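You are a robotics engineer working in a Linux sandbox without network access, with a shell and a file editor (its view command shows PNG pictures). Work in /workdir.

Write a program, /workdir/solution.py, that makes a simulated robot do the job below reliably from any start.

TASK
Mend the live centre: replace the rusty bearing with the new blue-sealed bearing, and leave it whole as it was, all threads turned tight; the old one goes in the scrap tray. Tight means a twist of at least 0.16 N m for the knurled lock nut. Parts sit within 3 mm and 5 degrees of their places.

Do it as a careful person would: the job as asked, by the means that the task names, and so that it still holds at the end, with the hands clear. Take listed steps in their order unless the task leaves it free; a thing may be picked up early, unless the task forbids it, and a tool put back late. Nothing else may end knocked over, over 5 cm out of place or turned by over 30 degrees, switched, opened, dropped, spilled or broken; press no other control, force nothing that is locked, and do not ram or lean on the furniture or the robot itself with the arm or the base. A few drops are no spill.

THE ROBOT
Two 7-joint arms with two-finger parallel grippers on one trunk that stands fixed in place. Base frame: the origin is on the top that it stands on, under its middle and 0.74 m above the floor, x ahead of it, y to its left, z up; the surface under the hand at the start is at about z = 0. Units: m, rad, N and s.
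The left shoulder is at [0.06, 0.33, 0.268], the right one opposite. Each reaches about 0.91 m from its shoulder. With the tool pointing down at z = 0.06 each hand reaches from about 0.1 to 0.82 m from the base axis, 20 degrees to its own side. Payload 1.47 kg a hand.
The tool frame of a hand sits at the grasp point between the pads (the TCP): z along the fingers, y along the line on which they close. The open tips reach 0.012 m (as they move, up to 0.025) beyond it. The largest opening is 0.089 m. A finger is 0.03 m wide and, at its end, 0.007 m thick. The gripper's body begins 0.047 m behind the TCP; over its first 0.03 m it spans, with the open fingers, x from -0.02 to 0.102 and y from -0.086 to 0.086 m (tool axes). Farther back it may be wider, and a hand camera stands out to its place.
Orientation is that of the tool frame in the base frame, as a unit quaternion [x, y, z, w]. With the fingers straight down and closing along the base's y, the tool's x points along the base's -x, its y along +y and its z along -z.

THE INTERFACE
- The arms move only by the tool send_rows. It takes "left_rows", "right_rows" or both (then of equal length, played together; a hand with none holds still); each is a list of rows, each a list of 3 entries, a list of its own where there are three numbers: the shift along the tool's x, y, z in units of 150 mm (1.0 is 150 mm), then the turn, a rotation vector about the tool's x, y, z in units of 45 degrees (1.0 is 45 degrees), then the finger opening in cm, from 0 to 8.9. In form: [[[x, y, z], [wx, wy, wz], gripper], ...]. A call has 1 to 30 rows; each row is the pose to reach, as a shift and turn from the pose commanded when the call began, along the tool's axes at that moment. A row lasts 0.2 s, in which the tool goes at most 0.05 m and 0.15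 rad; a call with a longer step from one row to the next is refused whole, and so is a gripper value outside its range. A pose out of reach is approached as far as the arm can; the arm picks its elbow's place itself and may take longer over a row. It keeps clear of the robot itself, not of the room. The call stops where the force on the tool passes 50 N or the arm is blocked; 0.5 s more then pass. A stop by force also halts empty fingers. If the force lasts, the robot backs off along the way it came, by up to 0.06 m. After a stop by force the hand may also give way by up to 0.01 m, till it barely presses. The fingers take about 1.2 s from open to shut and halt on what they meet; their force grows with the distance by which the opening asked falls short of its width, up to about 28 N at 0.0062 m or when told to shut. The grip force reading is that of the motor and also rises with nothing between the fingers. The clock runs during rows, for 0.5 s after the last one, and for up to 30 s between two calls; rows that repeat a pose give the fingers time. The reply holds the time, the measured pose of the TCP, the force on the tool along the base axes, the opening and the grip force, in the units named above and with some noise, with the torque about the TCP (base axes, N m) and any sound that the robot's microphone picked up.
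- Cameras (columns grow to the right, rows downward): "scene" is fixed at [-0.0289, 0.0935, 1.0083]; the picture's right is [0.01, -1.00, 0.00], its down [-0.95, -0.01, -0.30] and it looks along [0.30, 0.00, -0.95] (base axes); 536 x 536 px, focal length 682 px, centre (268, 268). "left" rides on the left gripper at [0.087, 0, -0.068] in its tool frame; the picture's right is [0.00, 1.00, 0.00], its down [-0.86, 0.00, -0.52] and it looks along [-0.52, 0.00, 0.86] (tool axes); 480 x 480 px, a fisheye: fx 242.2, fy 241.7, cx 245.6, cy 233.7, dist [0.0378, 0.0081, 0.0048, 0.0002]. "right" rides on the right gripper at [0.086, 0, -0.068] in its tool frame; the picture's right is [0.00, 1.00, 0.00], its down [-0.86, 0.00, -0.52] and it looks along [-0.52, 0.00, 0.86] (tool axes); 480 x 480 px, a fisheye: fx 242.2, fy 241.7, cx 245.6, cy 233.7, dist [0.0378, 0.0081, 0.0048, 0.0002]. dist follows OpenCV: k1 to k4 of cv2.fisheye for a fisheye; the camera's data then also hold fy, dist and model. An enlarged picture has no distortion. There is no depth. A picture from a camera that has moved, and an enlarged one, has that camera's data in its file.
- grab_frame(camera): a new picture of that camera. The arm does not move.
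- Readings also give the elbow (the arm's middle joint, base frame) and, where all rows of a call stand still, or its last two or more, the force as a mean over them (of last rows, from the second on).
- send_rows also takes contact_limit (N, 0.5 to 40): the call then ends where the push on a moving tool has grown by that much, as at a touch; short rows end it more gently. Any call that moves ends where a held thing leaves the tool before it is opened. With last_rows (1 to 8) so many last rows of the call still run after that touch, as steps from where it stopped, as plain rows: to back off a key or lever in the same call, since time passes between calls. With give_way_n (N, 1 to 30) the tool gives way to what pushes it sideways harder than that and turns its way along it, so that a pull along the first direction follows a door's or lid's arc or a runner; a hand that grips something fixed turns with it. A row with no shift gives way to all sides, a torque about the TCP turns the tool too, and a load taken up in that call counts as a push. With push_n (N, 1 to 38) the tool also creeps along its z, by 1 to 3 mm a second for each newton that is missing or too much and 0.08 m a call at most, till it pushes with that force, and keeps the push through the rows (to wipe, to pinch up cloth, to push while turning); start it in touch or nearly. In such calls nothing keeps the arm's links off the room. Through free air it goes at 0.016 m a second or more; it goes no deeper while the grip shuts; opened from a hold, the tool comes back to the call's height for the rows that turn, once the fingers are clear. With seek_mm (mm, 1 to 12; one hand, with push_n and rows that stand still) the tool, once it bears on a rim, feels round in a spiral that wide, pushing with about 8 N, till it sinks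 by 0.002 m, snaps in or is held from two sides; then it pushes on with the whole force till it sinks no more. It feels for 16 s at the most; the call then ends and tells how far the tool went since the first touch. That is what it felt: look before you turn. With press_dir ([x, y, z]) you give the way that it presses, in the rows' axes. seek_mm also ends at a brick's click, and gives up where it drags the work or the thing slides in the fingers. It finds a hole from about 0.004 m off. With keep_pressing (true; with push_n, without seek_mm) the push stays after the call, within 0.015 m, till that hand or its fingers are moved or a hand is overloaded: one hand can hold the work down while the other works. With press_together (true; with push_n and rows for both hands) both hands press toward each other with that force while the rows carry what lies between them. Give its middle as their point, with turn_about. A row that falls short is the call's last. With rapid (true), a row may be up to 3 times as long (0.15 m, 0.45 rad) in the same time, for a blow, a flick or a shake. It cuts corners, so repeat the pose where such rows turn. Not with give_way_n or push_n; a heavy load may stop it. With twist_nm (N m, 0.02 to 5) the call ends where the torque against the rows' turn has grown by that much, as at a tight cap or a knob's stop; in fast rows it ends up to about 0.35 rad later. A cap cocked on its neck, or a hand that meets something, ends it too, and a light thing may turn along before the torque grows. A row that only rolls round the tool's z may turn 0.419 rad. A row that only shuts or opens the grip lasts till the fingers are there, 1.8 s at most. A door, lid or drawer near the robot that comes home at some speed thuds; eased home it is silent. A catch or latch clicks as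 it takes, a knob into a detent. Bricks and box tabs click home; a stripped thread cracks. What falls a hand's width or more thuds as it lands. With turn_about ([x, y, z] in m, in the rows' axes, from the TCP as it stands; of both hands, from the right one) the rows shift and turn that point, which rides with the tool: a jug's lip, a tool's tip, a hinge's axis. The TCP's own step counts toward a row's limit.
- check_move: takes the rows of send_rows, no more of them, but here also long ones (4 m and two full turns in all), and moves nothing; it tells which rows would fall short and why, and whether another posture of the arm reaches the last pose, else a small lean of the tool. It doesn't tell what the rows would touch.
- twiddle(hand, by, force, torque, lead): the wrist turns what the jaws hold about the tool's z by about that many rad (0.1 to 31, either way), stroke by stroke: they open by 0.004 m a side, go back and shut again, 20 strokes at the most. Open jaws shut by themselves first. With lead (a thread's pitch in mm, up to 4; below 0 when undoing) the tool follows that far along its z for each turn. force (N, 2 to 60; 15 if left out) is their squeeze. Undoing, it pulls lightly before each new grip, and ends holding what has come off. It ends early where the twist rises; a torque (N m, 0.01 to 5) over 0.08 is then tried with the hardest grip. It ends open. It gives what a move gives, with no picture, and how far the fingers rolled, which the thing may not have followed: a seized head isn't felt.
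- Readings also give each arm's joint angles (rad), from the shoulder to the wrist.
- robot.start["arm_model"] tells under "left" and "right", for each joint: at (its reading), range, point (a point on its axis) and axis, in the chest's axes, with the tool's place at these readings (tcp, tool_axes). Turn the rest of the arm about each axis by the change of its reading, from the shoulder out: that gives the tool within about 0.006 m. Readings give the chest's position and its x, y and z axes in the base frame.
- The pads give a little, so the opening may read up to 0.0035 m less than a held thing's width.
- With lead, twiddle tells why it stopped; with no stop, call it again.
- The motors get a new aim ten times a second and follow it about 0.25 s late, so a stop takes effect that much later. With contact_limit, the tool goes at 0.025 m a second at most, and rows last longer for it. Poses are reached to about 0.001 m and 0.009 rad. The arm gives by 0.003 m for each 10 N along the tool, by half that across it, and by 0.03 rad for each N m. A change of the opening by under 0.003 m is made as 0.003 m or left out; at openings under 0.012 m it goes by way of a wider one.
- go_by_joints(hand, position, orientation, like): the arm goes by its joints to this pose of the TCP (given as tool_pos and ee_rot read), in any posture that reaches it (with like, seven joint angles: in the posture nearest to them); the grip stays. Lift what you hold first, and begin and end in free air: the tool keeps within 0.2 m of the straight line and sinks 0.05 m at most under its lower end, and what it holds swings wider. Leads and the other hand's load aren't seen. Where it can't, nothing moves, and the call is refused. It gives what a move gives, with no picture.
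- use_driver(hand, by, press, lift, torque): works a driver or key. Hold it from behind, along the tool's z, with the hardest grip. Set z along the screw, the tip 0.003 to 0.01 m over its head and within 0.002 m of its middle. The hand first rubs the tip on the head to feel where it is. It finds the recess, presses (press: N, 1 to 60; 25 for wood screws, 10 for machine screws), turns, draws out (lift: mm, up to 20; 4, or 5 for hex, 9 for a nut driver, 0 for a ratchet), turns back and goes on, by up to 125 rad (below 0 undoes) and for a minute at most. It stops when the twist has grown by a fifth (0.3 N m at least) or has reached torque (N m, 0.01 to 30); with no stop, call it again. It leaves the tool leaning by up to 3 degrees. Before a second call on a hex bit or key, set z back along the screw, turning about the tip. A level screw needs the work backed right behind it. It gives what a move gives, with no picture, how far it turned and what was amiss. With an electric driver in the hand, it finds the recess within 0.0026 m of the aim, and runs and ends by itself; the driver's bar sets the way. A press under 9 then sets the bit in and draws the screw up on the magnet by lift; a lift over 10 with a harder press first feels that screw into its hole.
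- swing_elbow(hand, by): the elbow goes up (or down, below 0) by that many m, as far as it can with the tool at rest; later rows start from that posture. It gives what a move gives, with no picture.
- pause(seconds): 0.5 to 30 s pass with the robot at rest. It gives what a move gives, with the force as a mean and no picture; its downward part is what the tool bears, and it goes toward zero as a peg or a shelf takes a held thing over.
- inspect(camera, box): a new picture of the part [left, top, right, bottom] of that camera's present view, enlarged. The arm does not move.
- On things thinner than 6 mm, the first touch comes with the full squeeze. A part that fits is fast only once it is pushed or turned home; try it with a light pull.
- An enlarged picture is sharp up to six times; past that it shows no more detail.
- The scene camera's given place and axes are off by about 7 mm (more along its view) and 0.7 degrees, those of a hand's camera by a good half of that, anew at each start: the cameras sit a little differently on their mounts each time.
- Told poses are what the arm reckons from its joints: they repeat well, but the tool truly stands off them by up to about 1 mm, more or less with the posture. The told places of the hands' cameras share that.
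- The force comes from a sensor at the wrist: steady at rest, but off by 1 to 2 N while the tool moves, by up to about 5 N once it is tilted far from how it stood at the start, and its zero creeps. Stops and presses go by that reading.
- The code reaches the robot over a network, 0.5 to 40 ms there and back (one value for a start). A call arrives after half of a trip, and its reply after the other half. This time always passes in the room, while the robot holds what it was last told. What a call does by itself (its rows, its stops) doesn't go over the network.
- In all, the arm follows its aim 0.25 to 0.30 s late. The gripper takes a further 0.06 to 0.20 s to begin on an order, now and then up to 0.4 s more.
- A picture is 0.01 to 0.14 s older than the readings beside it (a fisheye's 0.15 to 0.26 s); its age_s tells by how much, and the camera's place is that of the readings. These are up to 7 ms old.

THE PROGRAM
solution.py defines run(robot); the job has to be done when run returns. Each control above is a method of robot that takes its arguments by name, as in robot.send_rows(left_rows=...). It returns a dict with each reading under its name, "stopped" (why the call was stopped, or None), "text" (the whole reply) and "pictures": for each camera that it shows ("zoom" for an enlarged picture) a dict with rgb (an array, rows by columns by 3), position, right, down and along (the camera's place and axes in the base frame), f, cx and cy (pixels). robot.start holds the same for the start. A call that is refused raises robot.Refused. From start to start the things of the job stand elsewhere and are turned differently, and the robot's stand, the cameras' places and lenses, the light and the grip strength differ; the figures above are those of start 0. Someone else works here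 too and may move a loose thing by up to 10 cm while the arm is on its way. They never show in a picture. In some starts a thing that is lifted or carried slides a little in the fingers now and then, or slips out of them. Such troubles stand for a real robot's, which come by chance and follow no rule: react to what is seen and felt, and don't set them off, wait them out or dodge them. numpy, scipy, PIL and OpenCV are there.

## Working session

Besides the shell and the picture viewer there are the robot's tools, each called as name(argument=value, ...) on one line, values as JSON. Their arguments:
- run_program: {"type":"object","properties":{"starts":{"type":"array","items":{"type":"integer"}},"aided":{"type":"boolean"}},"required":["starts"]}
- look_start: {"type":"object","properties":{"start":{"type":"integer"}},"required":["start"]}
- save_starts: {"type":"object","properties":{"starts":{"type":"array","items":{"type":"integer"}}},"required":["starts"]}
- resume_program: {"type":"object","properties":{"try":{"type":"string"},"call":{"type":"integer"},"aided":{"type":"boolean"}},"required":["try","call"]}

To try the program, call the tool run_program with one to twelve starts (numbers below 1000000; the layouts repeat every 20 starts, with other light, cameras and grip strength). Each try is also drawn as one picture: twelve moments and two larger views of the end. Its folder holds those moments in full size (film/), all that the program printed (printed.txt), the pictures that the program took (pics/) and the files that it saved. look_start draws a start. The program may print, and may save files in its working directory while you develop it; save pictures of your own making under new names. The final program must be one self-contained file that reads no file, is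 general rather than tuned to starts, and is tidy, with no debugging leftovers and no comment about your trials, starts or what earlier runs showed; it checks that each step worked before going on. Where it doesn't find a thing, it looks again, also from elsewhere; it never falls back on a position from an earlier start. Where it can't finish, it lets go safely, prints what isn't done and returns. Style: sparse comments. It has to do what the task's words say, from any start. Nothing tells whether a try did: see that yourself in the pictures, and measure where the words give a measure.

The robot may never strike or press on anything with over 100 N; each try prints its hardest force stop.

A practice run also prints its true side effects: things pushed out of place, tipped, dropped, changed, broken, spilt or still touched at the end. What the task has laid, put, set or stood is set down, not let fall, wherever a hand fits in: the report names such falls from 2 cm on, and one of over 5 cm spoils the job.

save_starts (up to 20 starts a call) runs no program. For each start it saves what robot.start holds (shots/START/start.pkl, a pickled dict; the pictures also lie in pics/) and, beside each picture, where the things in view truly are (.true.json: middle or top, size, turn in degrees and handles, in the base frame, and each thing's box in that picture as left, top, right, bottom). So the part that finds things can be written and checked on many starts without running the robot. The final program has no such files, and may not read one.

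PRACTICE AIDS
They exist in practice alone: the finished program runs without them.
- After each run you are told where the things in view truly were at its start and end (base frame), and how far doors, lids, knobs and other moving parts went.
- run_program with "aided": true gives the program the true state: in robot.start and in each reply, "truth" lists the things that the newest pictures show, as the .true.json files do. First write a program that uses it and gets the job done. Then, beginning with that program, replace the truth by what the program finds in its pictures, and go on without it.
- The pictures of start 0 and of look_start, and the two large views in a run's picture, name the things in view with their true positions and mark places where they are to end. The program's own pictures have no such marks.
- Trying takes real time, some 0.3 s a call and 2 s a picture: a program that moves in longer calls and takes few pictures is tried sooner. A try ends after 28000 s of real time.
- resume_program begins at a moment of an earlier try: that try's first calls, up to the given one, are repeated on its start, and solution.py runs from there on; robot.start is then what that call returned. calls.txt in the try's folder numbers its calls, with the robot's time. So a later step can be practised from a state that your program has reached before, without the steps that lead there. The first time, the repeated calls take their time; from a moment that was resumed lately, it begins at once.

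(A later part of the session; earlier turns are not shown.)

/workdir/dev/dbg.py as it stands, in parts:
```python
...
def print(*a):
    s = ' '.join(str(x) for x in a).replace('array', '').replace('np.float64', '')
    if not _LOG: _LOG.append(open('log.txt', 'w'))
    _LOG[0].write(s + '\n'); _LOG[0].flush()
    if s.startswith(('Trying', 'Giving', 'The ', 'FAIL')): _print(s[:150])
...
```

```bash
cd /workdir; sed -n '331,$p' dev/p4.py
```

```text
            self.hover_to_pick(part)
            if not self.confirm(part):
                self.hunt(part)
        place, roomy = self.hover_to_pick(part)
        self.take(part, place)
        self.misses = 0
        if roomy:
            self.centre(part)
        else:
            self.shunned.append(place * FLAT)
        self.rise(self.arm.pos[2] + HOVER)

    def fetch(self, part):
        if self.arm.held:
            return
        if part not in self.stack:
            self.pick_up(part)
        elif part is self.nut:
            self.unscrew()
        else:
            self.pull_off(part)

    def set_down(self, pos):
        short = self.lower(pos - 0.008 * way_back(self.arm.rot), 0.033, 4)
        if not 0.0005 < short < 0.021:
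            raise Mishap(f'the {self.arm.held.name} was not felt to land')
        self.release()

    def free_spots(self, part):
        """The best places on the bench for putting a part by, and their costs."""
        spots = self.plate.base + np.concatenate([ring(radius, count=24) for radius in np.arange(0.1, 0.44, 0.03)])
        room = np.min([distance(spots, thing.solid()) - 0.03 * (thing is self.cone) for thing in self.others(part)], 0)
        room = np.minimum(room, self.room.gap(spots + 0.01 * UP)) - part.radius - 0.03 * (part is self.cone)
        reach = np.linalg.norm((spots - self.arm.shoulder)[:, :2], axis=1)
        ways = np.linspace(self.arm.pos * FLAT, spots, 8) + 0.25 * UP
        narrows = np.maximum(0.1 - clearance([self.room, self.pilot.other], ways), 0).mean(0)
        lengths = np.linalg.norm(spots - self.plate.base, axis=1) + np.linalg.norm(ways[-1] - ways[0], axis=1)
        cost = (np.maximum(5 - 100 * room, 0) ** 2 + 5 * lengths + 100 * narrows
                + 100 * np.maximum(abs(reach - 0.45) - 0.17, 0))
        for spot in self.shunned:
            cost += 20 * (np.linalg.norm(spots - spot, axis=1) < 0.05)
        keep = np.argsort(cost)[:120]
        return spots[keep], cost[keep]

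    def park(self, part):
        """Puts a part on the bench, as upright as the grip allows. One that is set on its rim is left to settle."""
        arm = self.arm
        spots, extra = self.free_spots(part)
        spots, flat = np.repeat(spots, len(YAWS), 0), np.tile(YAWS @ DOWN, (len(spots), 1, 1))
        opening = 2 * part.radius + 0.024
        turning = self.pilot.turning_cost(spots + part.hold * UP, flat, QUARTER, opening)
        retaking = self.pilot.approach_cost(spots + part.hold * UP, flat, HOVER, opening)
        retaking = np.minimum(retaking, 15) + np.minimum(turning, 15 if part.sided else 4)
        extra = extra + 2 * retaking.reshape(len(extra), -1).min(1)
        base, axis = arm.grip
        pitch, tilt = landing(part, axis)
        rots = flat @ ry(pitch)
        axes = rots @ axis
        places = spots + part.rest(np.arccos(np.clip(axes[0, 2], -1, 1))) * UP - rots @ (base + part.height / 2 * axis)
        places[:, 2] = np.maximum(places[:, 2], TIP * np.cos(pitch) + 0.015 * abs(np.sin(pitch)))
        best = self.pilot.hover(places, rots, HOVER, opening, np.repeat(extra, len(YAWS)))
        self.shunned.append(spots[best])
        self.set_down(places[best])
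        part.frame = rz(np.arctan2(axes[best, 1], axes[best, 0])) @ ry(tilt)
        part.base = self.shunned.pop() + part.rest(tilt) * UP - part.height / 2 * part.frame[:, 2]

    def put_by(self, part):
        """Stands a part on the bench, by way of its side if it is held the wrong way round."""
        for _ in range(4):
            self.fetch(part)
            self.park(part)
            if part.upright:
                return
        raise Mishap(f'the {part.name} could not be stood up')

    def hover_over_tray(self, part):
        arm, tray = self.arm, self.tray
        leans = np.repeat([0, -0.15, 0.15, -0.3, 0.3, -0.45, 0.45], len(YAWS))
        frames = turn(leans[:, None] * unit(np.cross(UP, tray.base - arm.shoulder))) @ np.tile(YAWS, (7, 1, 1))
        floor = UP * (tray.floor + part.radius * np.sin(abs(leans)))[:, None]
        places, rots = put_poses(arm.grip, tray.base + floor, frames)
        extra = 4 * abs(leans) + 2 * (rots[:, :, 1] @ tray.frame[:, 1]) ** 2
        return places[self.pilot.hover(places, rots, HOVER, 2 * part.radius + 0.014, extra, [tray])]

    def is_scrapped(self, part):
        return (not self.arm.held and self.tray.base is not None and self.tray.covers(part.base)
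                and part.solid()[0][2] < self.tray.floor + part.height)

    def scrap(self, part):
        tray = self.tray
        self.fetch(part)
        if self.arm.grip[1][2] > -0.9:
            self.put_by(part)
            self.pick_up(part)
        if tray.base is None:
            self.hunt(tray)
        self.hover_over_tray(part)
        if not self.confirm(tray):
            self.hunt(tray)
        self.set_down(self.hover_over_tray(part))
        part.base[2] = tray.floor
        if not self.confirm(tray):
            self.hunt(tray)
        if not self.is_scrapped(part):
            raise Mishap(f'the {part.name} is not in the tray')

    def fit_on(self, part):
        retrying = self.arm.held
        self.fetch(part)
        if retrying or self.arm.grip[1][2] > -0.998 or (part.sided and not self.centred):
            self.put_by(part)
            self.pick_up(part)
        if self.arm.grip[1][2] > -0.998:
            raise Mishap(f'the {part.name} could not be taken from straight above')
        if part is self.nut:
            self.screw_on()
        else:
            self.slide_on(part)
        self.release()
        if not self.feel_for(part) or abs(part.base[2] - part.seat) > 0.0025:
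            raise Mishap(f'the {part.name} does not lie on its seat')

    def slide_on(self, part):
        """Lowers a part over the spindle. Where it catches on a shoulder, feels round for the way on."""
        arm = self.arm
        places, rots = put_poses(arm.grip, self.plate.base + (part.seat - 0.003) * UP, YAWS)
        best = self.pilot.hover(places, rots, HOVER - part.seat + 0.003, 2 * part.radius + 0.014, spare=self.stack)
        seat = places[best]
        for width in (3, 3, 5):
            if self.lower(seat, 1, 8, 0.002) > 0.005:
                arm.still(5, push_n=10, seek_mm=width)
            if arm.pos[2] < seat[2] + 0.009:
                return
            arm.line(seat * FLAT + (arm.pos[2] + 0.005) * UP, rots[best])
        raise Mishap(f'the {part.name} does not go down to its seat')

    def feel_for(self, part):
        """Feels for a part with the fingertips astride the spindle. Returns whether it is there, and notes how high."""
        arm = self.arm
        below = self.plate.base + (part.seat + part.shoulder + TIP - 0.006) * UP
        lift = SPINDLE_TOP + 0.03 - part.seat
        self.rise(below[2] + lift)
        arm.still(1, 0.024)
        self.stack = [other for other in self.stack if other is not part]
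        part.base, part.frame = self.plate.base + SPINDLE_TOP * UP, np.eye(3)
        self.pilot.hover(np.tile(below, (len(YAWS), 1)), YAWS @ DOWN, lift, arm.opening, spare=[*self.stack, part])
        short = self.lower(below, 1)
        self.rise(below[2] + lift)
        part.base[2] = part.seat + short - 0.006
        if short > 0.003:
            self.stack.append(part)
        return short > 0.003

    # The nut

    def roll(self, angle, step=0.418, lead=0.0):
        """Poses that turn the hand about the upright, anticlockwise from above, rising by the lead at each turn."""
        arm = self.arm
        angles = np.linspace(0, angle, int(abs(angle) / step) + 2)[1:]
        return [(arm.pos + lead * a / (2 * np.pi) * UP, rz(a) @ arm.rot, arm.opening) for a in angles]

    def hover_for_nut(self, angle):
        """Goes over the spindle, turned so that the wrist is free for a stroke."""
        arm, nut = self.arm, self.nut
        rots = YAWS @ DOWN
        places = self.plate.base + nut.seat * UP - rots @ (arm.grip[0] if arm.held else nut.hold * UP)
        turning = self.pilot.turning_cost(places, rots, angle, 0.045, self.stack)
        self.pilot.hover(places, rots, HOVER - nut.seat, 0.045, turning, self.stack)

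    def regrip(self, rot, height):
        """Opens the hand, turns it back and shuts it on the nut again. Returns the force and twist while it was open."""
        arm = self.arm
        arm.opening = 2 * self.nut.radius + 0.012
        back = self.roll(Rotation.from_matrix(rot @ arm.rot.T).as_rotvec()[2])
        pos = self.plate.base + (height + self.nut.hold) * UP
        arm.follow([(arm.pos, arm.rot, arm.opening), *back, (pos, rot, arm.opening)])
        zero = arm.read('wrist_force')[2], arm.read('ft_torque')[2]
        arm.still(1, 0.0)
        return zero

    def unscrew(self):
        arm, nut = self.arm, self.nut
        arm.still(1, 2 * nut.radius + 0.014)
        self.hover_for_nut(STROKE)
        start, weight = arm.rot, arm.read('wrist_force')[2]
        self.take(nut, nut.base + nut.hold * UP)
        height, centres = nut.base[2], []
        for stroke in range(26):
            before = arm.pose()[0]
            poses = self.roll(STROKE, 0.418 if stroke else 0.12, PITCH)
            arm.follow([*poses, *[(poses[-1][0] + 0.003 * UP, *poses[-1][1:])] * 3])
            height = min(height + PITCH * STROKE / (2 * np.pi), SPINDLE_TOP)
            if weight - arm.read('wrist_force')[2] < 3 and arm.line(arm.pos + 0.012 * UP, step=0.002, contact_limit=6):
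                self.stack.remove(nut)
                arm.grip = nut.hold * UP, -UP
                self.fit_mount(1e-6, (0.003, 0.0015, 0.0015))
                self.rise(HOVER + nut.hold)
                return
            # A nut that sits off the hand's axis leads the hand round the spindle's.
            after, rot = arm.pose()
            chord = start[:, 0] - rot[:, 0]
            offset = (after - before) @ chord / (chord @ chord)
            centres.append((before + after + offset * (start[:, 0] + rot[:, 0])) / 2)
            self.set_axis(np.mean(centres[len(centres) // 2:], 0) * FLAT)
            weight, _ = self.regrip(start, height)
        self.release()
        raise Mishap('the lock nut does not come off')

    def screw_on(self):
        arm, nut = self.arm, self.nut
        self.hover_for_nut(-STROKE)
        start, height = arm.rot, SPINDLE_TOP
        if self.lower(arm.pos + (nut.seat + 0.003 - HOVER) * UP, 1, 4, 0.002) < 0.004:
            arm.grip = arm.grip[0] - nut.height * UP, UP
            raise Mishap('the lock nut slides over the thread, so it may be upside down')
        for stroke in range(26):
            free = arm.follow(self.roll(-STROKE, 0.418 if stroke else 0.1, PITCH), twist_nm=0.12)
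            height = max(height - free * PITCH * STROKE / (2 * np.pi), nut.seat)
            _, zero = self.regrip(start, height)
            if not free:
                if self.tighten(zero):
                    return
                self.regrip(start, height)
        self.release()
        raise Mishap('the lock nut does not come tight')

    def tighten(self, zero):
        """Turns on in small steps and reads the twist at rest. Returns whether the nut has borne enough of it."""
        most = 0.0
        for _ in range(35):
            self.arm.follow(self.roll(-0.04) * 3)
            most = max(most, self.arm.read('ft_torque')[2] - zero)
            if most > 2 * TIGHT:
                break
        print(f'The lock nut has taken {most:.2f} N m.')
        return most > 1.4 * TIGHT

    # Seeing it through

    def persist(self, step, part):
        for attempt in range(12):
            try:
                if attempt:
                    self.recover(part)
                return step(part)
            except Mishap as mishap:
                print(f'Trying again: {mishap}.')
        if not (part is self.rusty and self.is_scrapped(part)):
            raise Trouble(f'the {part.name} could not be handled')
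        self.rise(HOVER + part.hold)

    def recover(self, part):
        """Backs off and, unless the hand still holds the part, finds out where it has got to."""
        arm, last = self.arm, part.base
        if arm.held:
            self.rise(HOVER + part.hold)
            return
        if not arm.opening:
            arm.still(1, 2 * part.radius + 0.016)
        if not self.feel_for(part):
            part.base = last
            self.hunt(part)

    def withdraw(self):
        """Puts down what the hand may still hold and takes the hand clear."""
        arm = self.arm
        with suppress(Mishap):
            if arm.held:
                self.rise(HOVER + arm.held.hold)
                self.park(arm.held)
        with suppress(Mishap):
            if arm.held:
                arm.line(arm.pos * FLAT, step=0.003, contact_limit=4)
                self.release()
        self.rise(0.22)


def run(robot):
    job = Job(robot)
    steps = list(job.steps())
    try:
        while steps:
            steps[0][1]()
            steps.pop(0)
        print('The live centre is mended.')
    except (Trouble, Mishap, robot.Refused) as trouble:
        print(f'Giving up: {trouble}. Not done: {"; ".join(name for name, _ in steps)}.')
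    if job.arm:
        job.withdraw()
```

```bash
cd /workdir; grep -n -i -E "force|STOP" runs/043_start218/log.txt | cut -c1-260 | head; cat runs/043_start218/printed.txt | tail -20; cat dev/dbg.py; tail -5 runs/043_start218/calls.txt
```

```text
36:      #40 48.3 send11 p=[0.3538, 0.391, 0.0499] yaw=68 tilt=0.1 F=[0.0, -0.2, -6.2] Tz=0.010 w=0.0520 {'contact_limit': 4} stopped in row 11 (left hand): the force on the tool changed
99:      #98 174.1 go_b p=[0.2708, 0.0555, 0.1515] yaw=61 tilt=0.5 F=[0.3, -0.6, -0.3] Tz=0.000 w=0.0000  stopped (left hand): the held thing left the tool; the comma
149:      #155 243.0 send11 p=[0.3099, 0.0396, 0.0274] yaw=-90 tilt=0.2 F=[0.1, -0.1, 0.1] Tz=0.010 w=0.0300 {'contact_limit': 4} stopped in row 10 (left hand): the force on the tool changed
221:      #231 333.1 send12 p=[0.1625, 0.0322, 0.0257] yaw=-22 tilt=0.0 F=[-0.4, -0.4, -0.5] Tz=-0.010 w=0.0345 {'contact_limit': 4} stopped in row 11 (left hand): the force on the tool changed
283:      #293 410.1 go_b p=[0.2386, 0.0008, 0.141] yaw=45 tilt=0.4 F=[-0.4, -0.4, -0.3] Tz=0.000 w=0.0000  stopped (left hand): the held thing left the tool; the comma
335:      #347 472.8 send11 p=[0.239, 0.0013, 0.0294] yaw=-45 tilt=0.1 F=[-0.5, -0.6, -0.1] Tz=0.000 w=0.0295 {'contact_limit': 4} stopped in row 10 (left hand): the force on the tool changed
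357:      #364 503.8 send28 p=[0.2605, 0.1596, 0.0733] yaw=-45 tilt=0.0 F=[-0.5, -0.5, -0.4] Tz=0.020 w=0.0245 {'contact_limit': 5} stopped in row 28 (left hand): the force on the tool changed
380:      #382 526.6 send12 p=[0.2604, -0.1521, 0.0297] yaw=-0 tilt=0.2 F=[-0.4, -0.9, -0.1] Tz=0.010 w=0.0420 {'contact_limit': 4} stopped in row 11 (left hand): the force on the tool changed
454:      #451 619.0 send12 p=[0.3192, 0.5496, 0.0294] yaw=-45 tilt=25.9 F=[-0.6, -0.8, -0.9] Tz=-0.080 w=0.0420 {'contact_limit': 4} stopped in row 11 (left hand): the force on the tool changed
478:      #471 652.9 send10 p=[0.2601, 0.1598, 0.0612] yaw=22 tilt=0.1 F=[-0.6, -0.5, 0.2] Tz=0.000 w=0.0415 {'contact_limit': 8} stopped in row 10 (left hand): the force on the tool changed
The hunt ends: lock nut at [0.266 0.071 0.006] tilt 0 true ([0.267, 0.071, 0.007], 0)
The test lets the red bearing fall at 7 of 7 [0.199 0.012 0.138]
Trying again: the red bearing has slipped out.
The hunt ends: red bearing at [0.16  0.02  0.006] tilt 0 true ([0.161, 0.019, 0.006], 0)
The test lets the spacer fall at 6 of 7 [0.239 0.001 0.141]
Trying again: the spacer has slipped out.
The hunt ends: spacer at [0.235 0.036 0.009] tilt 0 true ([0.236, 0.035, 0.009], 0)
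Trying again: the spacer has slipped out.
The hunt ends: spacer at [ 0.232 -0.03   0.009] tilt 0 true ([0.233, -0.03, 0.009], 0)
The test lets the rusty bearing fall at 0 of 12 [0.26  0.111 0.138]
Trying again: the rusty bearing has slipped out.
The test lets the blue bearing fall at 4 of 6 [0.352 0.545 0.141]
Trying again: the blue bearing has slipped out.
The hunt ends: blue bearing at [0.346 0.51  0.021] tilt 90 true ([0.346, 0.51, 0.021], 90)
Trying again: the spacer has slipped out.
The hunt ends: spacer at [0.405 0.046 0.015] tilt 90 true ([0.406, 0.046, 0.015], 90)
The lock nut has taken 0.37 N m.
The test lets the cone head fall at 1 of 10 [0.327 0.322 0.162]
Trying again: the cone head has slipped out.
Giving up: too many attempts. Not done: fit the cone head.


# ======== DEBUG TAIL
import functools, pickle, traceback
np.set_printoptions(precision=4, suppress=True, linewidth=200)
TRUE = {}
_print, _LOG = print, []
def print(*a):
    s = ' '.join(str(x) for x in a).replace('array', '').replace('np.float64', '')
    if not _LOG: _LOG.append(open('log.txt', 'w'))
    _LOG[0].write(s + '\n'); _LOG[0].flush()
    if s.startswith(('Trying', 'Giving', 'The ', 'FAIL')): _print(s[:150])
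JOB = []
VERBOSE = 1
SAVE = 0
_T0 = time.time()
def _key(name):
    if 'valve' in name: return name
    for k in ('cone', 'blue', 'rusty', 'spacer', 'nut', 'tray', 'leaflet'):
        if k in name: return k
    return 'red' if 'bearing' in name else name
def _absorb(reply):
    for t in reply.get('truth', []) or []:
        if 'centre' in t: TRUE[_key(t['name'])] = dict(t, clock=JOB[0].link.readings['clock'] if JOB else 0)
_call = Link.__call__
def _logged(self, control, **a):
    if time.time() - _T0 > 5400: raise SystemExit('real time')
    try: r = _call(self, control, **a)
    except self.robot.Refused as e:
        self.calls_left += 1
        print('      REFUSED', control, e); raise
    _absorb(r)
    if SAVE and control in ('grab_frame', 'inspect'):
        pickle.dump(dict(pictures=r['pictures'], truth=r.get('truth'), pose=JOB[0].arm.pose(), mount=JOB[0].arm.mount, things=[(t.base, t.frame) for t in JOB[0].things],
                         stack=[JOB[0].things.index(t) for t in JOB[0].stack]), open('shot_%d.pkl' % (1500 - self.calls_left), 'wb'))
    n = 1500 - self.calls_left
    if control in ('send_rows', 'go_by_joints') and (VERBOSE or r['stopped']):
        h = a.get('hand') or ('left' if 'left_rows' in a else 'right')
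        R = Rotation.from_quat(r[h + '_ee_rot']).as_matrix()
        print('      #%d %.1f %s%s p=%s yaw=%.0f tilt=%.1f F=%s Tz=%.3f w=%.4f %s %s' % (n, r['clock'], control[:4], len(a.get(h + '_rows', [])) or '', r[h + '_tool_pos'],
              np.degrees(np.arctan2(R[1, 0], R[0, 0])), np.degrees(np.arccos(min(1, -R[2, 2]))), r[h + '_wrist_force'], r[h + '_ft_torque'][2], r[h + '_grip_width'],
              {k: v for k, v in a.items() if k in ('contact_limit', 'twist_nm', 'push_n', 'seek_mm')} or '', (r['stopped'] or '')[:60]))
    if control == 'check_move' and 'every row is in reach' not in r['text']: print('      CHECK', r['text'][:300])
    for line in r['text'].split('\n'):
        if any(w in line.lower() for w in ('sound', 'heard', 'thud', 'crack', 'click', 'microphone')): print('      SOUND', line)
    return r
Link.__call__ = _logged
def _cmp(thing):
    t = TRUE.get(_key(thing.name))
    if t is None or thing.base is None: return ''
    return 'est %s true %s tilt %s z %s @%.0f err %s' % (thing.base, t['centre'], t['tilt'], t['foot_top_z'], t['clock'], np.round((thing.solid()[0] - t['centre']) * 1000, 1))
def _wrap(cls, name, after=None):
    f = getattr(cls, name)
    @functools.wraps(f)
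    def g(self, *a, **k):
        th = a[0] if a and isinstance(a[0], (Part, Box)) else None
        if after is None: print('>>', name, th.name if th else '', 't=%.0f' % JOB[0].link.readings['clock'], '#%d' % (1500 - JOB[0].link.calls_left))
        r = f(self, *a, **k)
        if after: after(self, r, th, a)
        return r
    setattr(cls, name, g)
_init = Job.__init__
def _newinit(self, robot):
    _init(self, robot); JOB[:] = [self]; _absorb(robot.start)
Job.__init__ = _newinit
for _n in ('pull_off', 'pick_up', 'park', 'scrap', 'fit_on', 'unscrew', 'screw_on', 'recover', 'centre', 'hunt', 'put_by', 'rake'): _wrap(Job, _n)
_wrap(Job, 'spot', lambda s, r, th, a: a[3] > 0.03 and print('   spot', th.name, r, _cmp(th)))
_wrap(Job, 'confirm', lambda s, r, th, a: print('   confirm', th.name, r, _cmp(th)))
_wrap(Job, 'examine', lambda s, r, th, a: print('   examine', th.name, r, a[1], _cmp(th), th.frame[:, 2] if r else ''))
_search = search
def search(views, thing, others, middle, reach, step, votes=1, fallen=False):
    t0 = time.time(); r = _search(views, thing, others, middle, reach, step, votes, fallen)
    if fallen:
        print('   search', thing.name, len(views), 'views', reach, '%.1fs' % (time.time() - t0), [('%.2f' % s, b + thing.height / 2 * f[:, 2], f[:, 2].round(2)) for s, b, f in r])
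        pickle.dump(dict(views=[(v.picture, v.tool, v.bench) for v in views], mount=JOB[0].arm.mount, thing=JOB[0].things.index(thing), things=[(t.base, t.frame) for t in JOB[0].things],
                         args=(middle, reach, step, votes, fallen), truth=TRUE.get(_key(thing.name))), open('search_%d.pkl' % (1500 - JOB[0].link.calls_left), 'wb'))
    elif reach < 0.03: print('   score', thing.name, ['%.2f' % s for s, b, f in r])
    return r
_fit = fit
def fit(*a):
    r = _fit(*a); print('   share %.2f' % r[1]); return r
def _cal(s, r, th, a):
    print('   calibrated', s.arm.name, r, s.arm.mount, _cmp(s.cone), 'walls', [(w.round(2), round(o - w @ s.plate.base, 2)) for w, o in s.room.walls])
    s.room.gap(np.zeros((1, 3)))
    h = ((s.room.field < 0) * np.arange(1, s.room.free.shape[2] + 1)).max(2)
    cv2.imwrite('room.png', cv2.resize(cv2.applyColorMap((h[::-1, ::-1] * 9).astype(np.uint8), cv2.COLORMAP_JET), None, fx=4, fy=4, interpolation=0))
_wrap(Job, 'calibrate', _cal)
_wrap(Pilot, 'hover', lambda s, r, th, a: print('   hover', s.arm.name, s.arm.pos, 'strain %.2f' % s.cost(a[0][r], a[1][r], a[3], s.things), 'q', s.arm.read('joint angles')))

_wrap(Job, 'fit_mount', lambda s, r, th, a: print('   mount', r, s.arm.mount, s.plate.base))
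_wrap(Job, 'feel_for', lambda s, r, th, a: print('   felt', th.name, r, '%.1f mm over its seat' % (1000 * (th.base[2] - th.seat))))
def save_state(j):
    a = j.arm
    d = dict(things=[(t.base, t.frame) for t in j.things], stack=[j.things.index(t) for t in j.stack], arm=a.name,
             arms=[(b.mount, b.pos, b.rot, b.opening, b.held and j.things.index(b.held), b.grip) for b in j.arms],
             v2=1, free=np.packbits(j.room.free), walls=j.room.walls, mid=j.room.cells[0, 0, 0] + 0.6, model=j.link.readings['arm_model'], left=j.link.calls_left, centred=j.centred,
             readings={k: v for k, v in j.link.readings.items() if k != 'pictures'})
    pickle.dump(d, open('state_%d.pkl' % (1500 - j.link.calls_left), 'wb'))
def load_state(robot, f):
    d = pickle.load(open(f, 'rb'))
    class Shim:
        start = dict(d['readings'], **robot.start)
        def __getattr__(s, k): return getattr(robot, k)
    j = Job(Shim()); j.link.calls_left = d['left']
    for t, (b, fr) in zip(j.things, d['things']): t.base, t.frame = b, fr
    j.stack = [j.things[k] for k in d['stack']]
    for b, (m, p, r, o, h, g) in zip(j.arms, d['arms']): b.mount, b.pos, b.rot, b.opening, b.held, b.grip = m, p, r, o, h and j.things[h], g and (g[0], g[1][:, 2] if g[1].ndim == 2 else g[1])
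    j.arm, idle = sorted(j.arms, key=lambda b: b.name != d['arm'])
    j.room = Room(d['mid'], j.arms); j.room.free = np.unpackbits(d['free'])[:j.room.free.size].reshape(j.room.free.shape) > 0; j.room.walls = [(w, o - 0.08 * (not d.get('v2'))) for w, o in d['walls']]
    j.pilot = Pilot(j.arm, idle, j.room, j.things); j.zooms = []; j.centred = d.get('centred', False)
    return j
def peek(j, tag=''):
    j.arm.look(); a = j.arm
    if a.held:
        pos, rot = a.pose(); t = TRUE.get(_key(a.held.name))
        mid = pos + rot @ (a.grip[0] + a.grip[1] * a.held.height / 2)
        print('   PEEK', tag, a.held.name, 'true-expected (tool axes, mm)', np.round(rot.T @ (t['centre'] - mid) * 1000, 1), 'tilt', t['tilt'], 'z', t['foot_top_z'], '@%.0f' % t['clock'])
_travel = Pilot.travel
def _newtravel(self, pos, rot, *a):
    r = self.routes(pos, rot)[0]
    if not r[1] < 3: print('   SQUEEZE %.1f cost %.1f' % (r[1], r[0]), self.arm.pos, pos, self.arm.held and self.arm.held.name)
    return _travel(self, pos, rot, *a)
Pilot.travel = _newtravel
_fetch = Job.fetch
def _newfetch(self, part):
    save_state(self); _fetch(self, part); save_state(self)
Job.fetch = _newfetch
_hover = Pilot.hover
def _newhover(self, *a, **k):
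    r = _hover(self, *a, **k)
    if self.arm.held and 'truth' in self.arm.link.readings: peek(JOB[0])
    return r
Pilot.hover = _newhover
_wrap(Pilot, 'back_out')
1495 2078.0 s go_by_joints
1496 2079.0 s send_rows
1497 2080.0 s send_rows
1498 2081.0 s send_rows
1499 2082.0 s send_rows
```

```bash
cd /workdir; grep -n -E "stopped" runs/043_start218/log.txt | grep -v "force on the tool changed" | cut -c1-260 | head -20; ls runs/043_start218 | head -50; grep -n "cone head fall" runs/043_start218/log.txt
```

```text
99:      #98 174.1 go_b p=[0.2708, 0.0555, 0.1515] yaw=61 tilt=0.5 F=[0.3, -0.6, -0.3] Tz=0.000 w=0.0000  stopped (left hand): the held thing left the tool; the comma
283:      #293 410.1 go_b p=[0.2386, 0.0008, 0.141] yaw=45 tilt=0.4 F=[-0.4, -0.4, -0.3] Tz=0.000 w=0.0000  stopped (left hand): the held thing left the tool; the comma
506:      #493 686.9 go_b p=[0.26, 0.1581, 0.1413] yaw=112 tilt=0.7 F=[-0.1, -0.8, -0.1] Tz=0.000 w=0.0000  stopped (left hand): the held thing left the tool; the comma
702:      #686 986.9 send6 p=[0.26, 0.1599, 0.1061] yaw=-164 tilt=0.3 F=[-0.2, -0.6, 0.6] Tz=-0.070 w=0.0293 {'twist_nm': 0.12} stopped in row 6 (left hand): the torque grew by the amount 
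970:      #1118 1616.0 go_b p=[0.595, 0.2245, 0.2784] yaw=-120 tilt=0.3 F=[0.6, -0.4, 0.7] Tz=0.020 w=0.0272  stopped (left hand): the force on the tool passed its limit 
calls.txt
film
film.png
log.txt
pics
printed.txt
room.png
search_1004.pkl
search_1019.pkl
search_1025.pkl
search_1034.pkl
search_1045.pkl
search_1060.pkl
search_1075.pkl
search_1086.pkl
search_1100.pkl
search_1112.pkl
search_1124.pkl
search_1144.pkl
search_1174.pkl
search_1184.pkl
search_1203.pkl
search_122.pkl
search_1233.pkl
search_1263.pkl
search_1293.pkl
search_1313.pkl
search_1343.pkl
search_1373.pkl
search_139.pkl
search_1393.pkl
search_1423.pkl
search_1443.pkl
search_1463.pkl
search_1478.pkl
search_1493.pkl
search_193.pkl
search_213.pkl
search_264.pkl
search_279.pkl
search_315.pkl
search_329.pkl
search_422.pkl
search_439.pkl
search_518.pkl
search_529.pkl
search_547.pkl
search_748.pkl
search_767.pkl
search_776.pkl
748:The test lets the cone head fall at 1 of 10 [0.327 0.322 0.162]
```

```bash
cd /workdir; sed -n 745,760p runs/043_start218/log.txt | cut -c1-240; grep -n -E "examine|search cone" runs/043_start218/log.txt | cut -c1-250 | head -60;  sed -n 960,976p runs/043_start218/log.txt | cut -c1-260
```

```text
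      #722 1036.7 send5 p=[0.3548, 0.3916, 0.0498] yaw=68 tilt=0.3 F=[0.0, -0.6, 0.1] Tz=0.010 w=0.0635  
      #723 1038.3 send2 p=[0.3553, 0.392, 0.05] yaw=68 tilt=0.2 F=[0.2, -0.8, 0.3] Tz=-0.020 w=0.0520  
      #724 1040.5 send8 p=[0.3554, 0.3909, 0.162] yaw=68 tilt=0.2 F=[-0.3, -0.4, -6.3] Tz=0.010 w=0.0520  
The test lets the cone head fall at 1 of 10 [0.327 0.322 0.162]
      #725 1041.7 send3 p=[0.3265, 0.3216, 0.1617] yaw=67 tilt=0.3 F=[-0.4, -0.5, 0.4] Tz=0.010 w=0.0548  
      SOUND heard: thud
      #726 1043.7 send3 p=[0.3267, 0.3216, 0.1621] yaw=67 tilt=0.1 F=[-0.2, -0.5, 0.3] Tz=0.010 w=0.0000  
Trying again: the cone head has slipped out.
>> recover cone head t=1044 #726
      #727 1045.5 send1 p=[0.3267, 0.3216, 0.162] yaw=67 tilt=0.1 F=[-0.3, -0.6, 0.3] Tz=0.010 w=0.0685  
      SOUND heard: thud, thud, thud
      #728 1046.9 send4 p=[0.3267, 0.3226, 0.2144] yaw=67 tilt=0.1 F=[0.1, -0.3, 0.0] Tz=0.000 w=0.0685  
      #729 1048.4 send1 p=[0.3267, 0.3227, 0.2143] yaw=67 tilt=0.1 F=[0.0, -0.3, 0.2] Tz=0.000 w=0.0245  
      #730 1050.3 go_b p=[0.2601, 0.16, 0.2144] yaw=-23 tilt=0.3 F=[-0.4, -0.7, 0.1] Tz=0.000 w=0.0245  
   hover left [0.2599 0.1599 0.2142] strain 0.00 q [ 0.682 -0.747  0.023  2.704  0.01   1.182  0.298]
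      #732 1056.8 send29 p=[0.2598, 0.16, 0.1275] yaw=-22 tilt=0.3 F=[-0.3, -0.6, 0.0] Tz=0.010 w=0.0245 {'contact_limit': 5} 
127:   examine lock nut True [0.2668 0.0715 0.0065] est [0.2659 0.071  0.    ] true [0.267, 0.071, 0.007] tilt 0 z [0.0, 0.013] @219 err [-1.1  0.  -0.5] [0. 0. 1.]
196:   examine red bearing True [0.1587 0.02   0.0055] est [0.1604 0.0195 0.    ] true [0.161, 0.019, 0.006] tilt 0 z [0.0, 0.011] @307 err [-0.6  0.5 -0.5] [0. 0. 1.]
262:   examine spacer True [0.235  0.0372 0.009 ] est [0.235  0.0357 0.    ] true [0.236, 0.035, 0.009] tilt 0 z [0.0, 0.018] @389 err [-1.   0.7  0. ] [0. 0. 1.]
310:   examine spacer True [ 0.2311 -0.0307  0.009 ] est [ 0.2321 -0.0297  0.    ] true [0.233, -0.03, 0.009] tilt 0 z [0.0, 0.018] @446 err [-0.9  0.3  0. ] [0. 0. 1.]
437:   examine blue bearing True [0.3442 0.5089 0.021 ] est [0.3499 0.5061 0.021 ] true [0.346, 0.51, 0.021] tilt 90 z [-0.007, 0.049] @597 err [-0.4  0.3  0. ] [-0.7071  0.7071  0.    ]
539:   examine spacer True [0.4058 0.05   0.015 ] est [0.4017 0.0377 0.015 ] true [0.406, 0.046, 0.015] tilt 90 z [-0.002, 0.032] @741 err [-0.9  0.   0. ] [0.3827 0.9239 0.    ]
769:   search cone head 5 views 0.55 21.5s [('0.57', ([0.4787, 0.222 , 0.026 ]), ([-0.56, -0.83,  0.  ])), ('0.50', ([0.5767, 0.264 , 0.026 ]), ([ 0.2 , -0.98,  0.  ])), ('0.49', ([0.5227, 0.24  , 0.026 ]), ([-0., -1.,  0.])), ('0.47', ([0.4447, 0.14
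770:   search cone head 5 views 0.18 1.8s [('0.22', ([0.4587, 0.242 , 0.026 ]), ([-0.2 , -0.98,  0.  ]))]
781:   search cone head 5 views 0.05153882032022075 2.5s []
782:   examine cone head False [0.5767 0.264  0.026 ]  
788:   search cone head 2 views 0.05153882032022075 1.4s [('0.22', ([0.4412, 0.115 , 0.026 ]), ([ 0.98, -0.2 ,  0.  ])), ('0.21', ([0.4502, 0.196 , 0.026 ]), ([0.2 , 0.98, 0.  ]))]
794:   search cone head 7 views 0.05153882032022075 3.7s [('0.20', ([0.4464, 0.1102, 0.026 ]), ([1., 0., 0.]))]
795:   examine cone head False [0.4447 0.1486 0.026 ]  
802:   search cone head 6 views 0.55 27.4s [('0.56', ([0.4559, 0.2419, 0.026 ]), ([-0., -1.,  0.])), ('0.51', ([ 0.4799, -0.1621,  0.026 ]), ([0.56, 0.83, 0.  ])), ('0.49', ([0.4339, 0.1199, 0.026 ]), ([1., 0., 0.])), ('0.48', ([ 0.4619, -0.0181,  0.
803:   search cone head 6 views 0.18 2.8s [('0.28', ([0.2719, 0.1759, 0.0559]), ([-0.76, -0.51,  0.41])), ('0.26', ([0.4119, 0.1599, 0.026 ]), ([1., 0., 0.])), ('0.21', ([0.2359, 0.1559, 0.041 ]), ([-0.72,  0.48, -0.5 ]))]
809:   search cone head 3 views 0.05153882032022075 1.3s [('0.32', ([0.4888, 0.2428, 0.026 ]), ([-0., -1.,  0.])), ('0.28', ([0.4629, 0.2503, 0.026 ]), ([-0.2 , -0.98,  0.  ])), ('0.25', ([0.5064, 0.2488, 0.026 ]), ([-0., -1.,  0.])), ('0.24', ([0.44
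815:   search cone head 8 views 0.05153882032022075 3.6s [('0.25', ([0.4823, 0.2288, 0.026 ]), ([-0., -1.,  0.]))]
816:   examine cone head False [0.4559 0.2419 0.026 ]  
825:   search cone head 4 views 0.05153882032022075 2.0s [('0.22', ([0.4364, 0.1666, 0.026 ]), ([1., 0., 0.]))]
826:   examine cone head False [0.4339 0.1199 0.026 ]  
831:   search cone head 2 views 0.05153882032022075 1.2s [('0.36', ([ 0.4689, -0.0382,  0.026 ]), ([1., 0., 0.])), ('0.29', ([ 0.4629, -0.0689,  0.026 ]), ([ 0.92, -0.38,  0.  ]))]
837:   search cone head 7 views 0.05153882032022075 4.1s [('0.34', ([ 0.4677, -0.0396,  0.026 ]), ([1., 0., 0.])), ('0.24', ([0.4623, 0.0025, 0.026 ]), ([ 0.98, -0.2 ,  0.  ])), ('0.24', ([ 0.4578, -0.0747,  0.026 ]), ([1., 0., 0.]))]
838:   examine cone head False [ 0.4619 -0.0181  0.026 ]  
849:   search cone head 5 views 0.55 23.7s [('0.63', ([ 0.4491, -0.1149,  0.026 ]), ([1., 0., 0.])), ('0.54', ([ 0.4051, -0.0749,  0.026 ]), ([1., 0., 0.])), ('0.52', ([0.4131, 0.1077, 0.0419]), ([0.91, 0.  , 0.41])), ('0.51', ([ 0.4051, -0.0229,  0.
850:   search cone head 5 views 0.18 2.2s [('0.25', ([ 0.0191, -0.0049,  0.026 ]), ([-0., -1.,  0.])), ('0.25', ([ 0.0391, -0.0469,  0.026 ]), ([-0.98, -0.2 ,  0.  ]))]
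853:   search cone head 2 views 0.05153882032022075 1.0s [('0.27', ([ 0.4715, -0.1601,  0.026 ]), ([0.2 , 0.98, 0.  ])), ('0.26', ([ 0.4366, -0.159 ,  0.026 ]), ([-0.2 ,  0.98,  0.  ])), ('0.25', ([ 0.4306, -0.1101,  0.026 ]), ([1., 0., 0.])), ('0.21
857:   search cone head 5 views 0.05153882032022075 2.6s [('0.27', ([ 0.4707, -0.1599,  0.026 ]), ([0.2 , 0.98, 0.  ])), ('0.25', ([ 0.4469, -0.1179,  0.026 ]), ([1., 0., 0.])), ('0.21', ([ 0.4391, -0.158 ,  0.026 ]), ([-0.2 ,  0.98,  0.  ]))]
858:   examine cone head False [ 0.4491 -0.1149  0.026 ]  
865:   search cone head 3 views 0.05153882032022075 1.2s [('0.33', ([ 0.4391, -0.1227,  0.027 ]), ([-0.87,  0.  , -0.5 ])), ('0.22', ([ 0.4106, -0.0743,  0.026 ]), ([0.98, 0.2 , 0.  ])), ('0.22', ([ 0.4493, -0.0353,  0.026 ]), ([1., 0., 0.])), ('0.21
870:   search cone head 7 views 0.05153882032022075 3.5s [('0.24', ([ 0.4704, -0.1596,  0.026 ]), ([0.2 , 0.98, 0.  ])), ('0.23', ([ 0.4461, -0.1233,  0.026 ]), ([1., 0., 0.])), ('0.22', ([ 0.4756, -0.0838,  0.026 ]), ([ 0.2 , -0.98,  0.  ]))]
871:   examine cone head False [ 0.4051 -0.0749  0.026 ]  
877:   search cone head 5 views 0.05153882032022075 2.1s []
878:   examine cone head False [0.4131 0.1077 0.0419]  
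885:   search cone head 4 views 0.05153882032022075 1.4s []
886:   examine cone head False [ 0.4051 -0.0229  0.026 ]  
891:   search cone head 4 views 0.55 17.4s [('0.61', ([ 0.4667, -0.3269,  0.026 ]), ([-0.38, -0.92,  0.  ])), ('0.57', ([ 0.4427, -0.1289,  0.027 ]), ([-0.87,  0.  , -0.5 ])), ('0.50', ([ 0.4667, -0.0349,  0.026 ]), ([1., 0., 0.])), ('0.48', ([ 0.466
892:   search cone head 4 views 0.18 2.6s [('0.37', ([ 0.4687, -0.0309,  0.026 ]), ([1., 0., 0.])), ('0.34', ([ 0.4407, -0.1269,  0.027 ]), ([-0.87,  0.  , -0.5 ])), ('0.32', ([0.4607, 0.0071, 0.026 ]), ([1., 0., 0.])), ('0.29', ([ 0.4647, -0.0749,  
893:   examine cone head False [ 0.4667 -0.3269  0.026 ]  
899:   search cone head 3 views 0.05153882032022075 1.5s [('0.33', ([ 0.4407, -0.1242,  0.027 ]), ([-0.87,  0.  , -0.5 ])), ('0.30', ([ 0.4662, -0.158 ,  0.026 ]), ([0.2 , 0.98, 0.  ])), ('0.29', ([ 0.4272, -0.1775,  0.026 ]), ([1., 0., 0.]))]
904:   search cone head 7 views 0.05153882032022075 3.3s [('0.33', ([ 0.4356, -0.1225,  0.027 ]), ([-0.87,  0.  , -0.5 ])), ('0.27', ([ 0.4695, -0.1593,  0.026 ]), ([0.2 , 0.98, 0.  ])), ('0.22', ([ 0.4146, -0.1653,  0.026 ]), ([ 0.98, -0.2 ,  0.  ])
905:   examine cone head False [ 0.4427 -0.1289  0.027 ]  
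910:   search cone head 2 views 0.05153882032022075 1.2s [('0.35', ([ 0.4692, -0.0332,  0.026 ]), ([1., 0., 0.])), ('0.30', ([ 0.4627, -0.065 ,  0.026 ]), ([ 0.92, -0.38,  0.  ])), ('0.22', ([0.4692, 0.0073, 0.026 ]), ([0.98, 0.2 , 0.  ]))]
916:   search cone head 7 views 0.05153882032022075 4.5s [('0.37', ([ 0.4671, -0.0473,  0.026 ]), ([ 0.98, -0.2 ,  0.  ])), ('0.23', ([ 0.4643, -0.0018,  0.026 ]), ([ 0.98, -0.2 ,  0.  ])), ('0.20', ([ 0.4591, -0.0793,  0.026 ]), ([1., 0., 0.]))]
917:   examine cone head False [ 0.4667 -0.0349  0.026 ]  
920:   search cone head 2 views 0.05153882032022075 1.1s [('0.26', ([ 0.4317, -0.1735,  0.026 ]), ([1., 0., 0.])), ('0.25', ([ 0.4882, -0.188 ,  0.026 ]), ([0.2 , 0.98, 0.  ])), ('0.25', ([ 0.4842, -0.158 ,  0.026 ]), ([0., 1., 0.])), ('0.23', ([ 0.4
924:   search cone head 5 views 0.05153882032022075 2.3s [('0.24', ([ 0.4379, -0.1575,  0.026 ]), ([-0.2 ,  0.98,  0.  ])), ('0.22', ([ 0.4729, -0.1596,  0.026 ]), ([0.2 , 0.98, 0.  ])), ('0.21', ([ 0.4356, -0.126 ,  0.027 ]), ([-0.87,  0.  , -0.5 ])
925:   examine cone head False [ 0.4667 -0.1469  0.0419]  
931:   search cone head 3 views 0.05153882032022075 1.8s [('0.32', ([ 0.4662, -0.0415,  0.026 ]), ([0.98, 0.2 , 0.  ])), ('0.29', ([0.4692, 0.0025, 0.026 ]), ([0.98, 0.2 , 0.  ])), ('0.21', ([0.4347, 0.0455, 0.026 ]), ([ 0.98, -0.2 ,  0.  ]))]
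937:   search cone head 8 views 0.05153882032022075 4.5s [('0.34', ([ 0.4668, -0.0504,  0.026 ]), ([ 0.98, -0.2 ,  0.  ])), ('0.24', ([ 0.4685, -0.0005,  0.026 ]), ([0.98, 0.2 , 0.  ])), ('0.20', ([ 0.4614, -0.0801,  0.026 ]), ([ 0.98, -0.2 ,  0.  ])
938:   examine cone head False [0.4607 0.0071 0.026 ]  
944:   search cone head 5 views 0.55 21.3s [('0.45', ([0.5367, 0.2426, 0.026 ]), ([-0., -1.,  0.])), ('0.44', ([0.4867, 0.2306, 0.026 ]), ([0.98, 0.2 , 0.  ])), ('0.43', ([0.6127, 0.2626, 0.026 ]), ([ 0.2 , -0.98,  0.  ])), ('0.41', ([0.4507, 0.2146,
945:   search cone head 5 views 0.18 2.2s [('0.27', ([0.4367, 0.2106, 0.026 ]), ([1., 0., 0.])), ('0.26', ([0.4667, 0.2286, 0.026 ]), ([ 0.2 , -0.98,  0.  ])), ('0.23', ([0.4947, 0.2406, 0.026 ]), ([ 0.38, -0.92,  0.  ])), ('0.21', ([0.5367, 0.2406, 
951:   search cone head 3 views 0.05153882032022075 1.5s [('0.30', ([0.565 , 0.2463, 0.026 ]), ([-0., -1.,  0.])), ('0.29', ([0.4901, 0.2496, 0.026 ]), ([-0.2 , -0.98,  0.  ])), ('0.26', ([0.5217, 0.2357, 0.026 ]), ([-0., -1.,  0.]))]
958:   search cone head 7 views 0.05153882032022075 3.8s []
959:   examine cone head False [0.5367 0.2426 0.026 ]  
964:   search cone head 4 views 0.05153882032022075 2.0s [('0.27', ([0.5312, 0.2451, 0.026 ]), ([-0., -1.,  0.])), ('0.24', ([0.4727, 0.2286, 0.026 ]), ([-0., -1.,  0.])), ('0.21', ([0.4917, 0.2466, 0.026 ]), ([-0., -1.,  0.]))]
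965:   examine cone head False [0.4867 0.2306 0.026 ]  
976:   search cone head 2 views 0.05153882032022075 0.5s [('0.22', ([0.6022, 0.2501, 0.026 ]), ([ 0.2 , -0.98,  0.  ])), ('0.21', ([0.569 , 0.2276, 0.026 ]), ([-0., -1.,  0.]))]
990:   search cone head 6 views 0.05153882032022075 2.4s []
991:   examine cone head False [0.6127 0.2626 0.026 ]  
      #1101 1593.1 go_b p=[0.4435, 0.2302, 0.2198] yaw=-180 tilt=0.2 F=[0.0, -1.0, 0.3] Tz=0.020 w=0.0245  
      #1104 1595.6 go_b p=[0.4651, 0.193, 0.22] yaw=-120 tilt=0.1 F=[0.1, -0.7, 0.2] Tz=0.020 w=0.0245  
      #1107 1600.2 go_b p=[0.5086, 0.2688, 0.2202] yaw=60 tilt=0.3 F=[0.3, -0.8, 0.2] Tz=0.020 w=0.0245  
      #1110 1602.6 go_b p=[0.4647, 0.2683, 0.2195] yaw=120 tilt=0.3 F=[0.3, -0.8, 0.3] Tz=0.020 w=0.0245  
   search cone head 4 views 0.05153882032022075 2.0s [('0.27', ([0.5312, 0.2451, 0.026 ]), ([-0., -1.,  0.])), ('0.24', ([0.4727, 0.2286, 0.026 ]), ([-0., -1.,  0.])), ('0.21', ([0.4917, 0.2466, 0.026 ]), ([-0., -1.,  0.]))]
   examine cone head False [0.4867 0.2306 0.026 ]  
      #1113 1607.2 go_b p=[0.5902, 0.3006, 0.2196] yaw=120 tilt=0.3 F=[0.0, -0.6, 0.3] Tz=0.020 w=0.0245  
   SQUEEZE 3.7 cost 6.1 [0.591  0.3003 0.22  ] [0.591 0.225 0.22 ] None
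      #1116 1609.6 go_b p=[0.5913, 0.3006, 0.3296] yaw=120 tilt=0.3 F=[0.1, -0.9, 0.2] Tz=0.020 w=0.0245  
      #1117 1614.8 go_b p=[0.5907, 0.2249, 0.3295] yaw=-120 tilt=0.1 F=[0.1, -0.7, 0.2] Tz=0.030 w=0.0245  
      #1118 1616.0 go_b p=[0.595, 0.2245, 0.2784] yaw=-120 tilt=0.3 F=[0.6, -0.4, 0.7] Tz=0.020 w=0.0272  stopped (left hand): the force on the tool passed its limit 
>> back_out  t=1616 #1118
      #1119 1617.9 send7 p=[0.5613, 0.2156, 0.2778] yaw=-120 tilt=0.4 F=[1.2, -0.1, 0.7] Tz=0.070 w=0.0248 {'contact_limit': 6} 
      #1120 1619.3 go_b p=[0.5611, 0.2149, 0.4194] yaw=-120 tilt=0.3 F=[-0.1, -0.8, 0.2] Tz=0.010 w=0.0245  
      #1121 1621.4 go_b p=[0.5689, 0.2625, 0.4202] yaw=-180 tilt=0.3 F=[0.2, -0.7, 0.2] Tz=0.030 w=0.0245  
      #1122 1622.8 go_b p=[0.5694, 0.2622, 0.2197] yaw=180 tilt=0.1 F=[0.2, -0.9, -0.1] Tz=0.030 w=0.0245  
   search cone head 2 views 0.05153882032022075 0.5s [('0.22', ([0.6022, 0.2501, 0.026 ]), ([ 0.2 , -0.98,  0.  ])), ('0.21', ([0.569 , 0.2276, 0.026 ]), ([-0., -1.,  0.]))]
```

View /workdir/runs/043_start218/film.png

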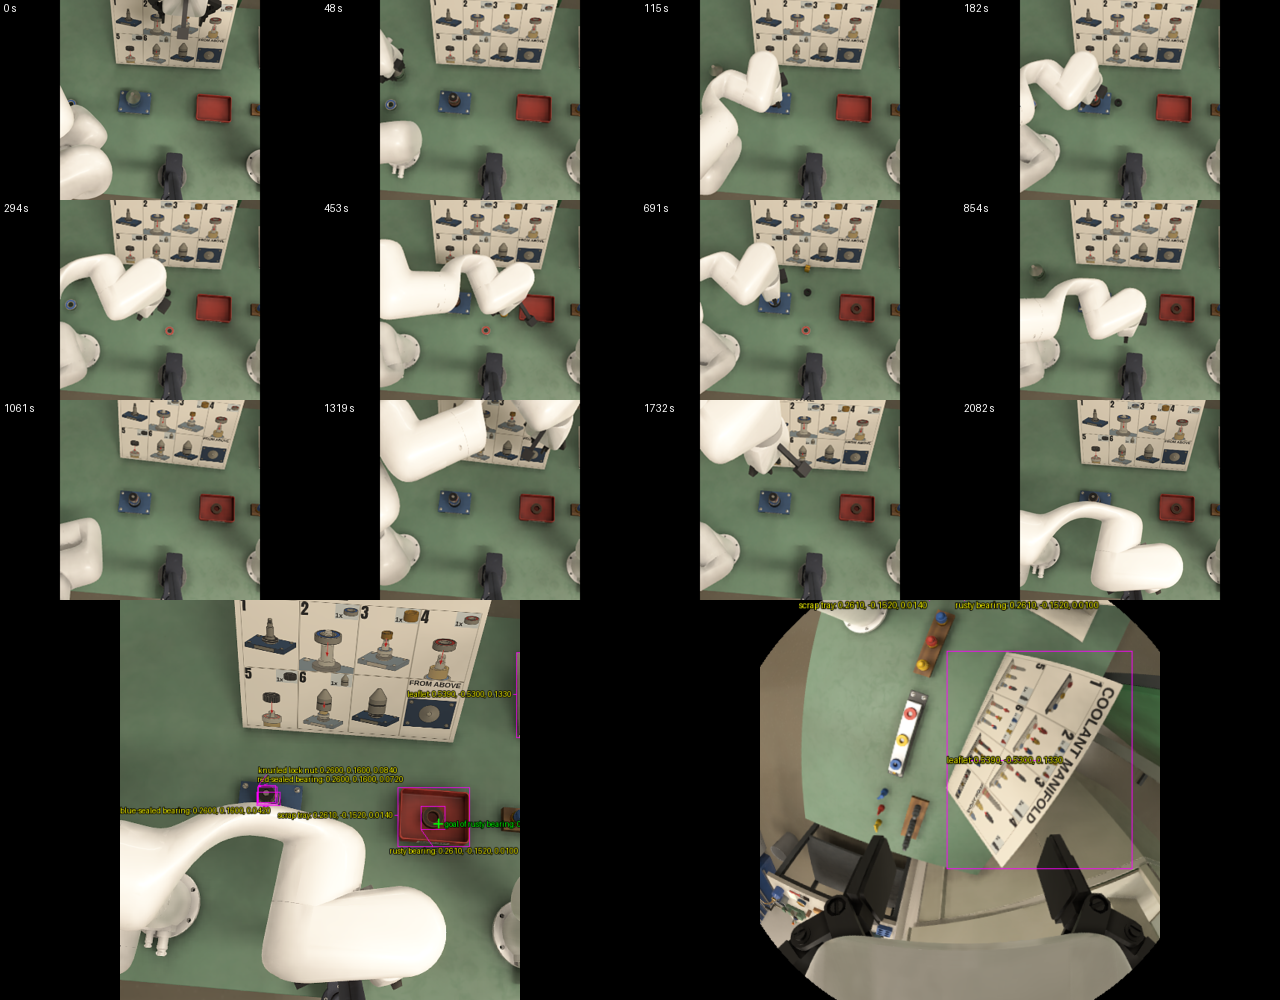

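```bash
cd /workdir; python3 - <<'E'
import glob,re,collections
C=collections.Counter(); big=[]
for f in sorted(glob.glob('runs/0[2-4]*_start*/log.txt')):
    n=0; name=None
    for l in open(f):
        if l.startswith('>> hunt'): n=0; name=l[8:].split(' t=')[0]
        elif l.startswith('   examine'):
            n+=1
            if ' True ' in l:
                C[n]+=1
                if n>2: big.append((f,name,n,l[:170].strip()))
print(sorted(C.items()))
for b in big: print(b)
E
```

```text
[(1, 296), (2, 2), (3, 1), (4, 1), (5, 1)]
('runs/023_start61/log.txt', 'cone head', 3, 'examine cone head True [0.0126 0.2167 0.026 ] est [0.0734 0.2384 0.026 ] true [0.034, 0.229, 0.027] tilt 120 z [-0.026, 0.081] @173 err [-1.7 -7.6 -1. ] [-0.9239 -0.38')
('runs/026_start105/log.txt', 'cone head', 5, 'examine cone head True [0.3321 0.0408 0.027 ]  [0. 1. 0.]')
('runs/033_start132/log.txt', 'cone head', 4, 'examine cone head True [0.1593 0.2285 0.027 ] est [0.1272 0.254  0.0491] true [0.159, 0.225, 0.027] tilt 120 z [-0.025, 0.08] @984 err [-4.5  1.7 -0. ] [ 0.6139 -0.613')
```

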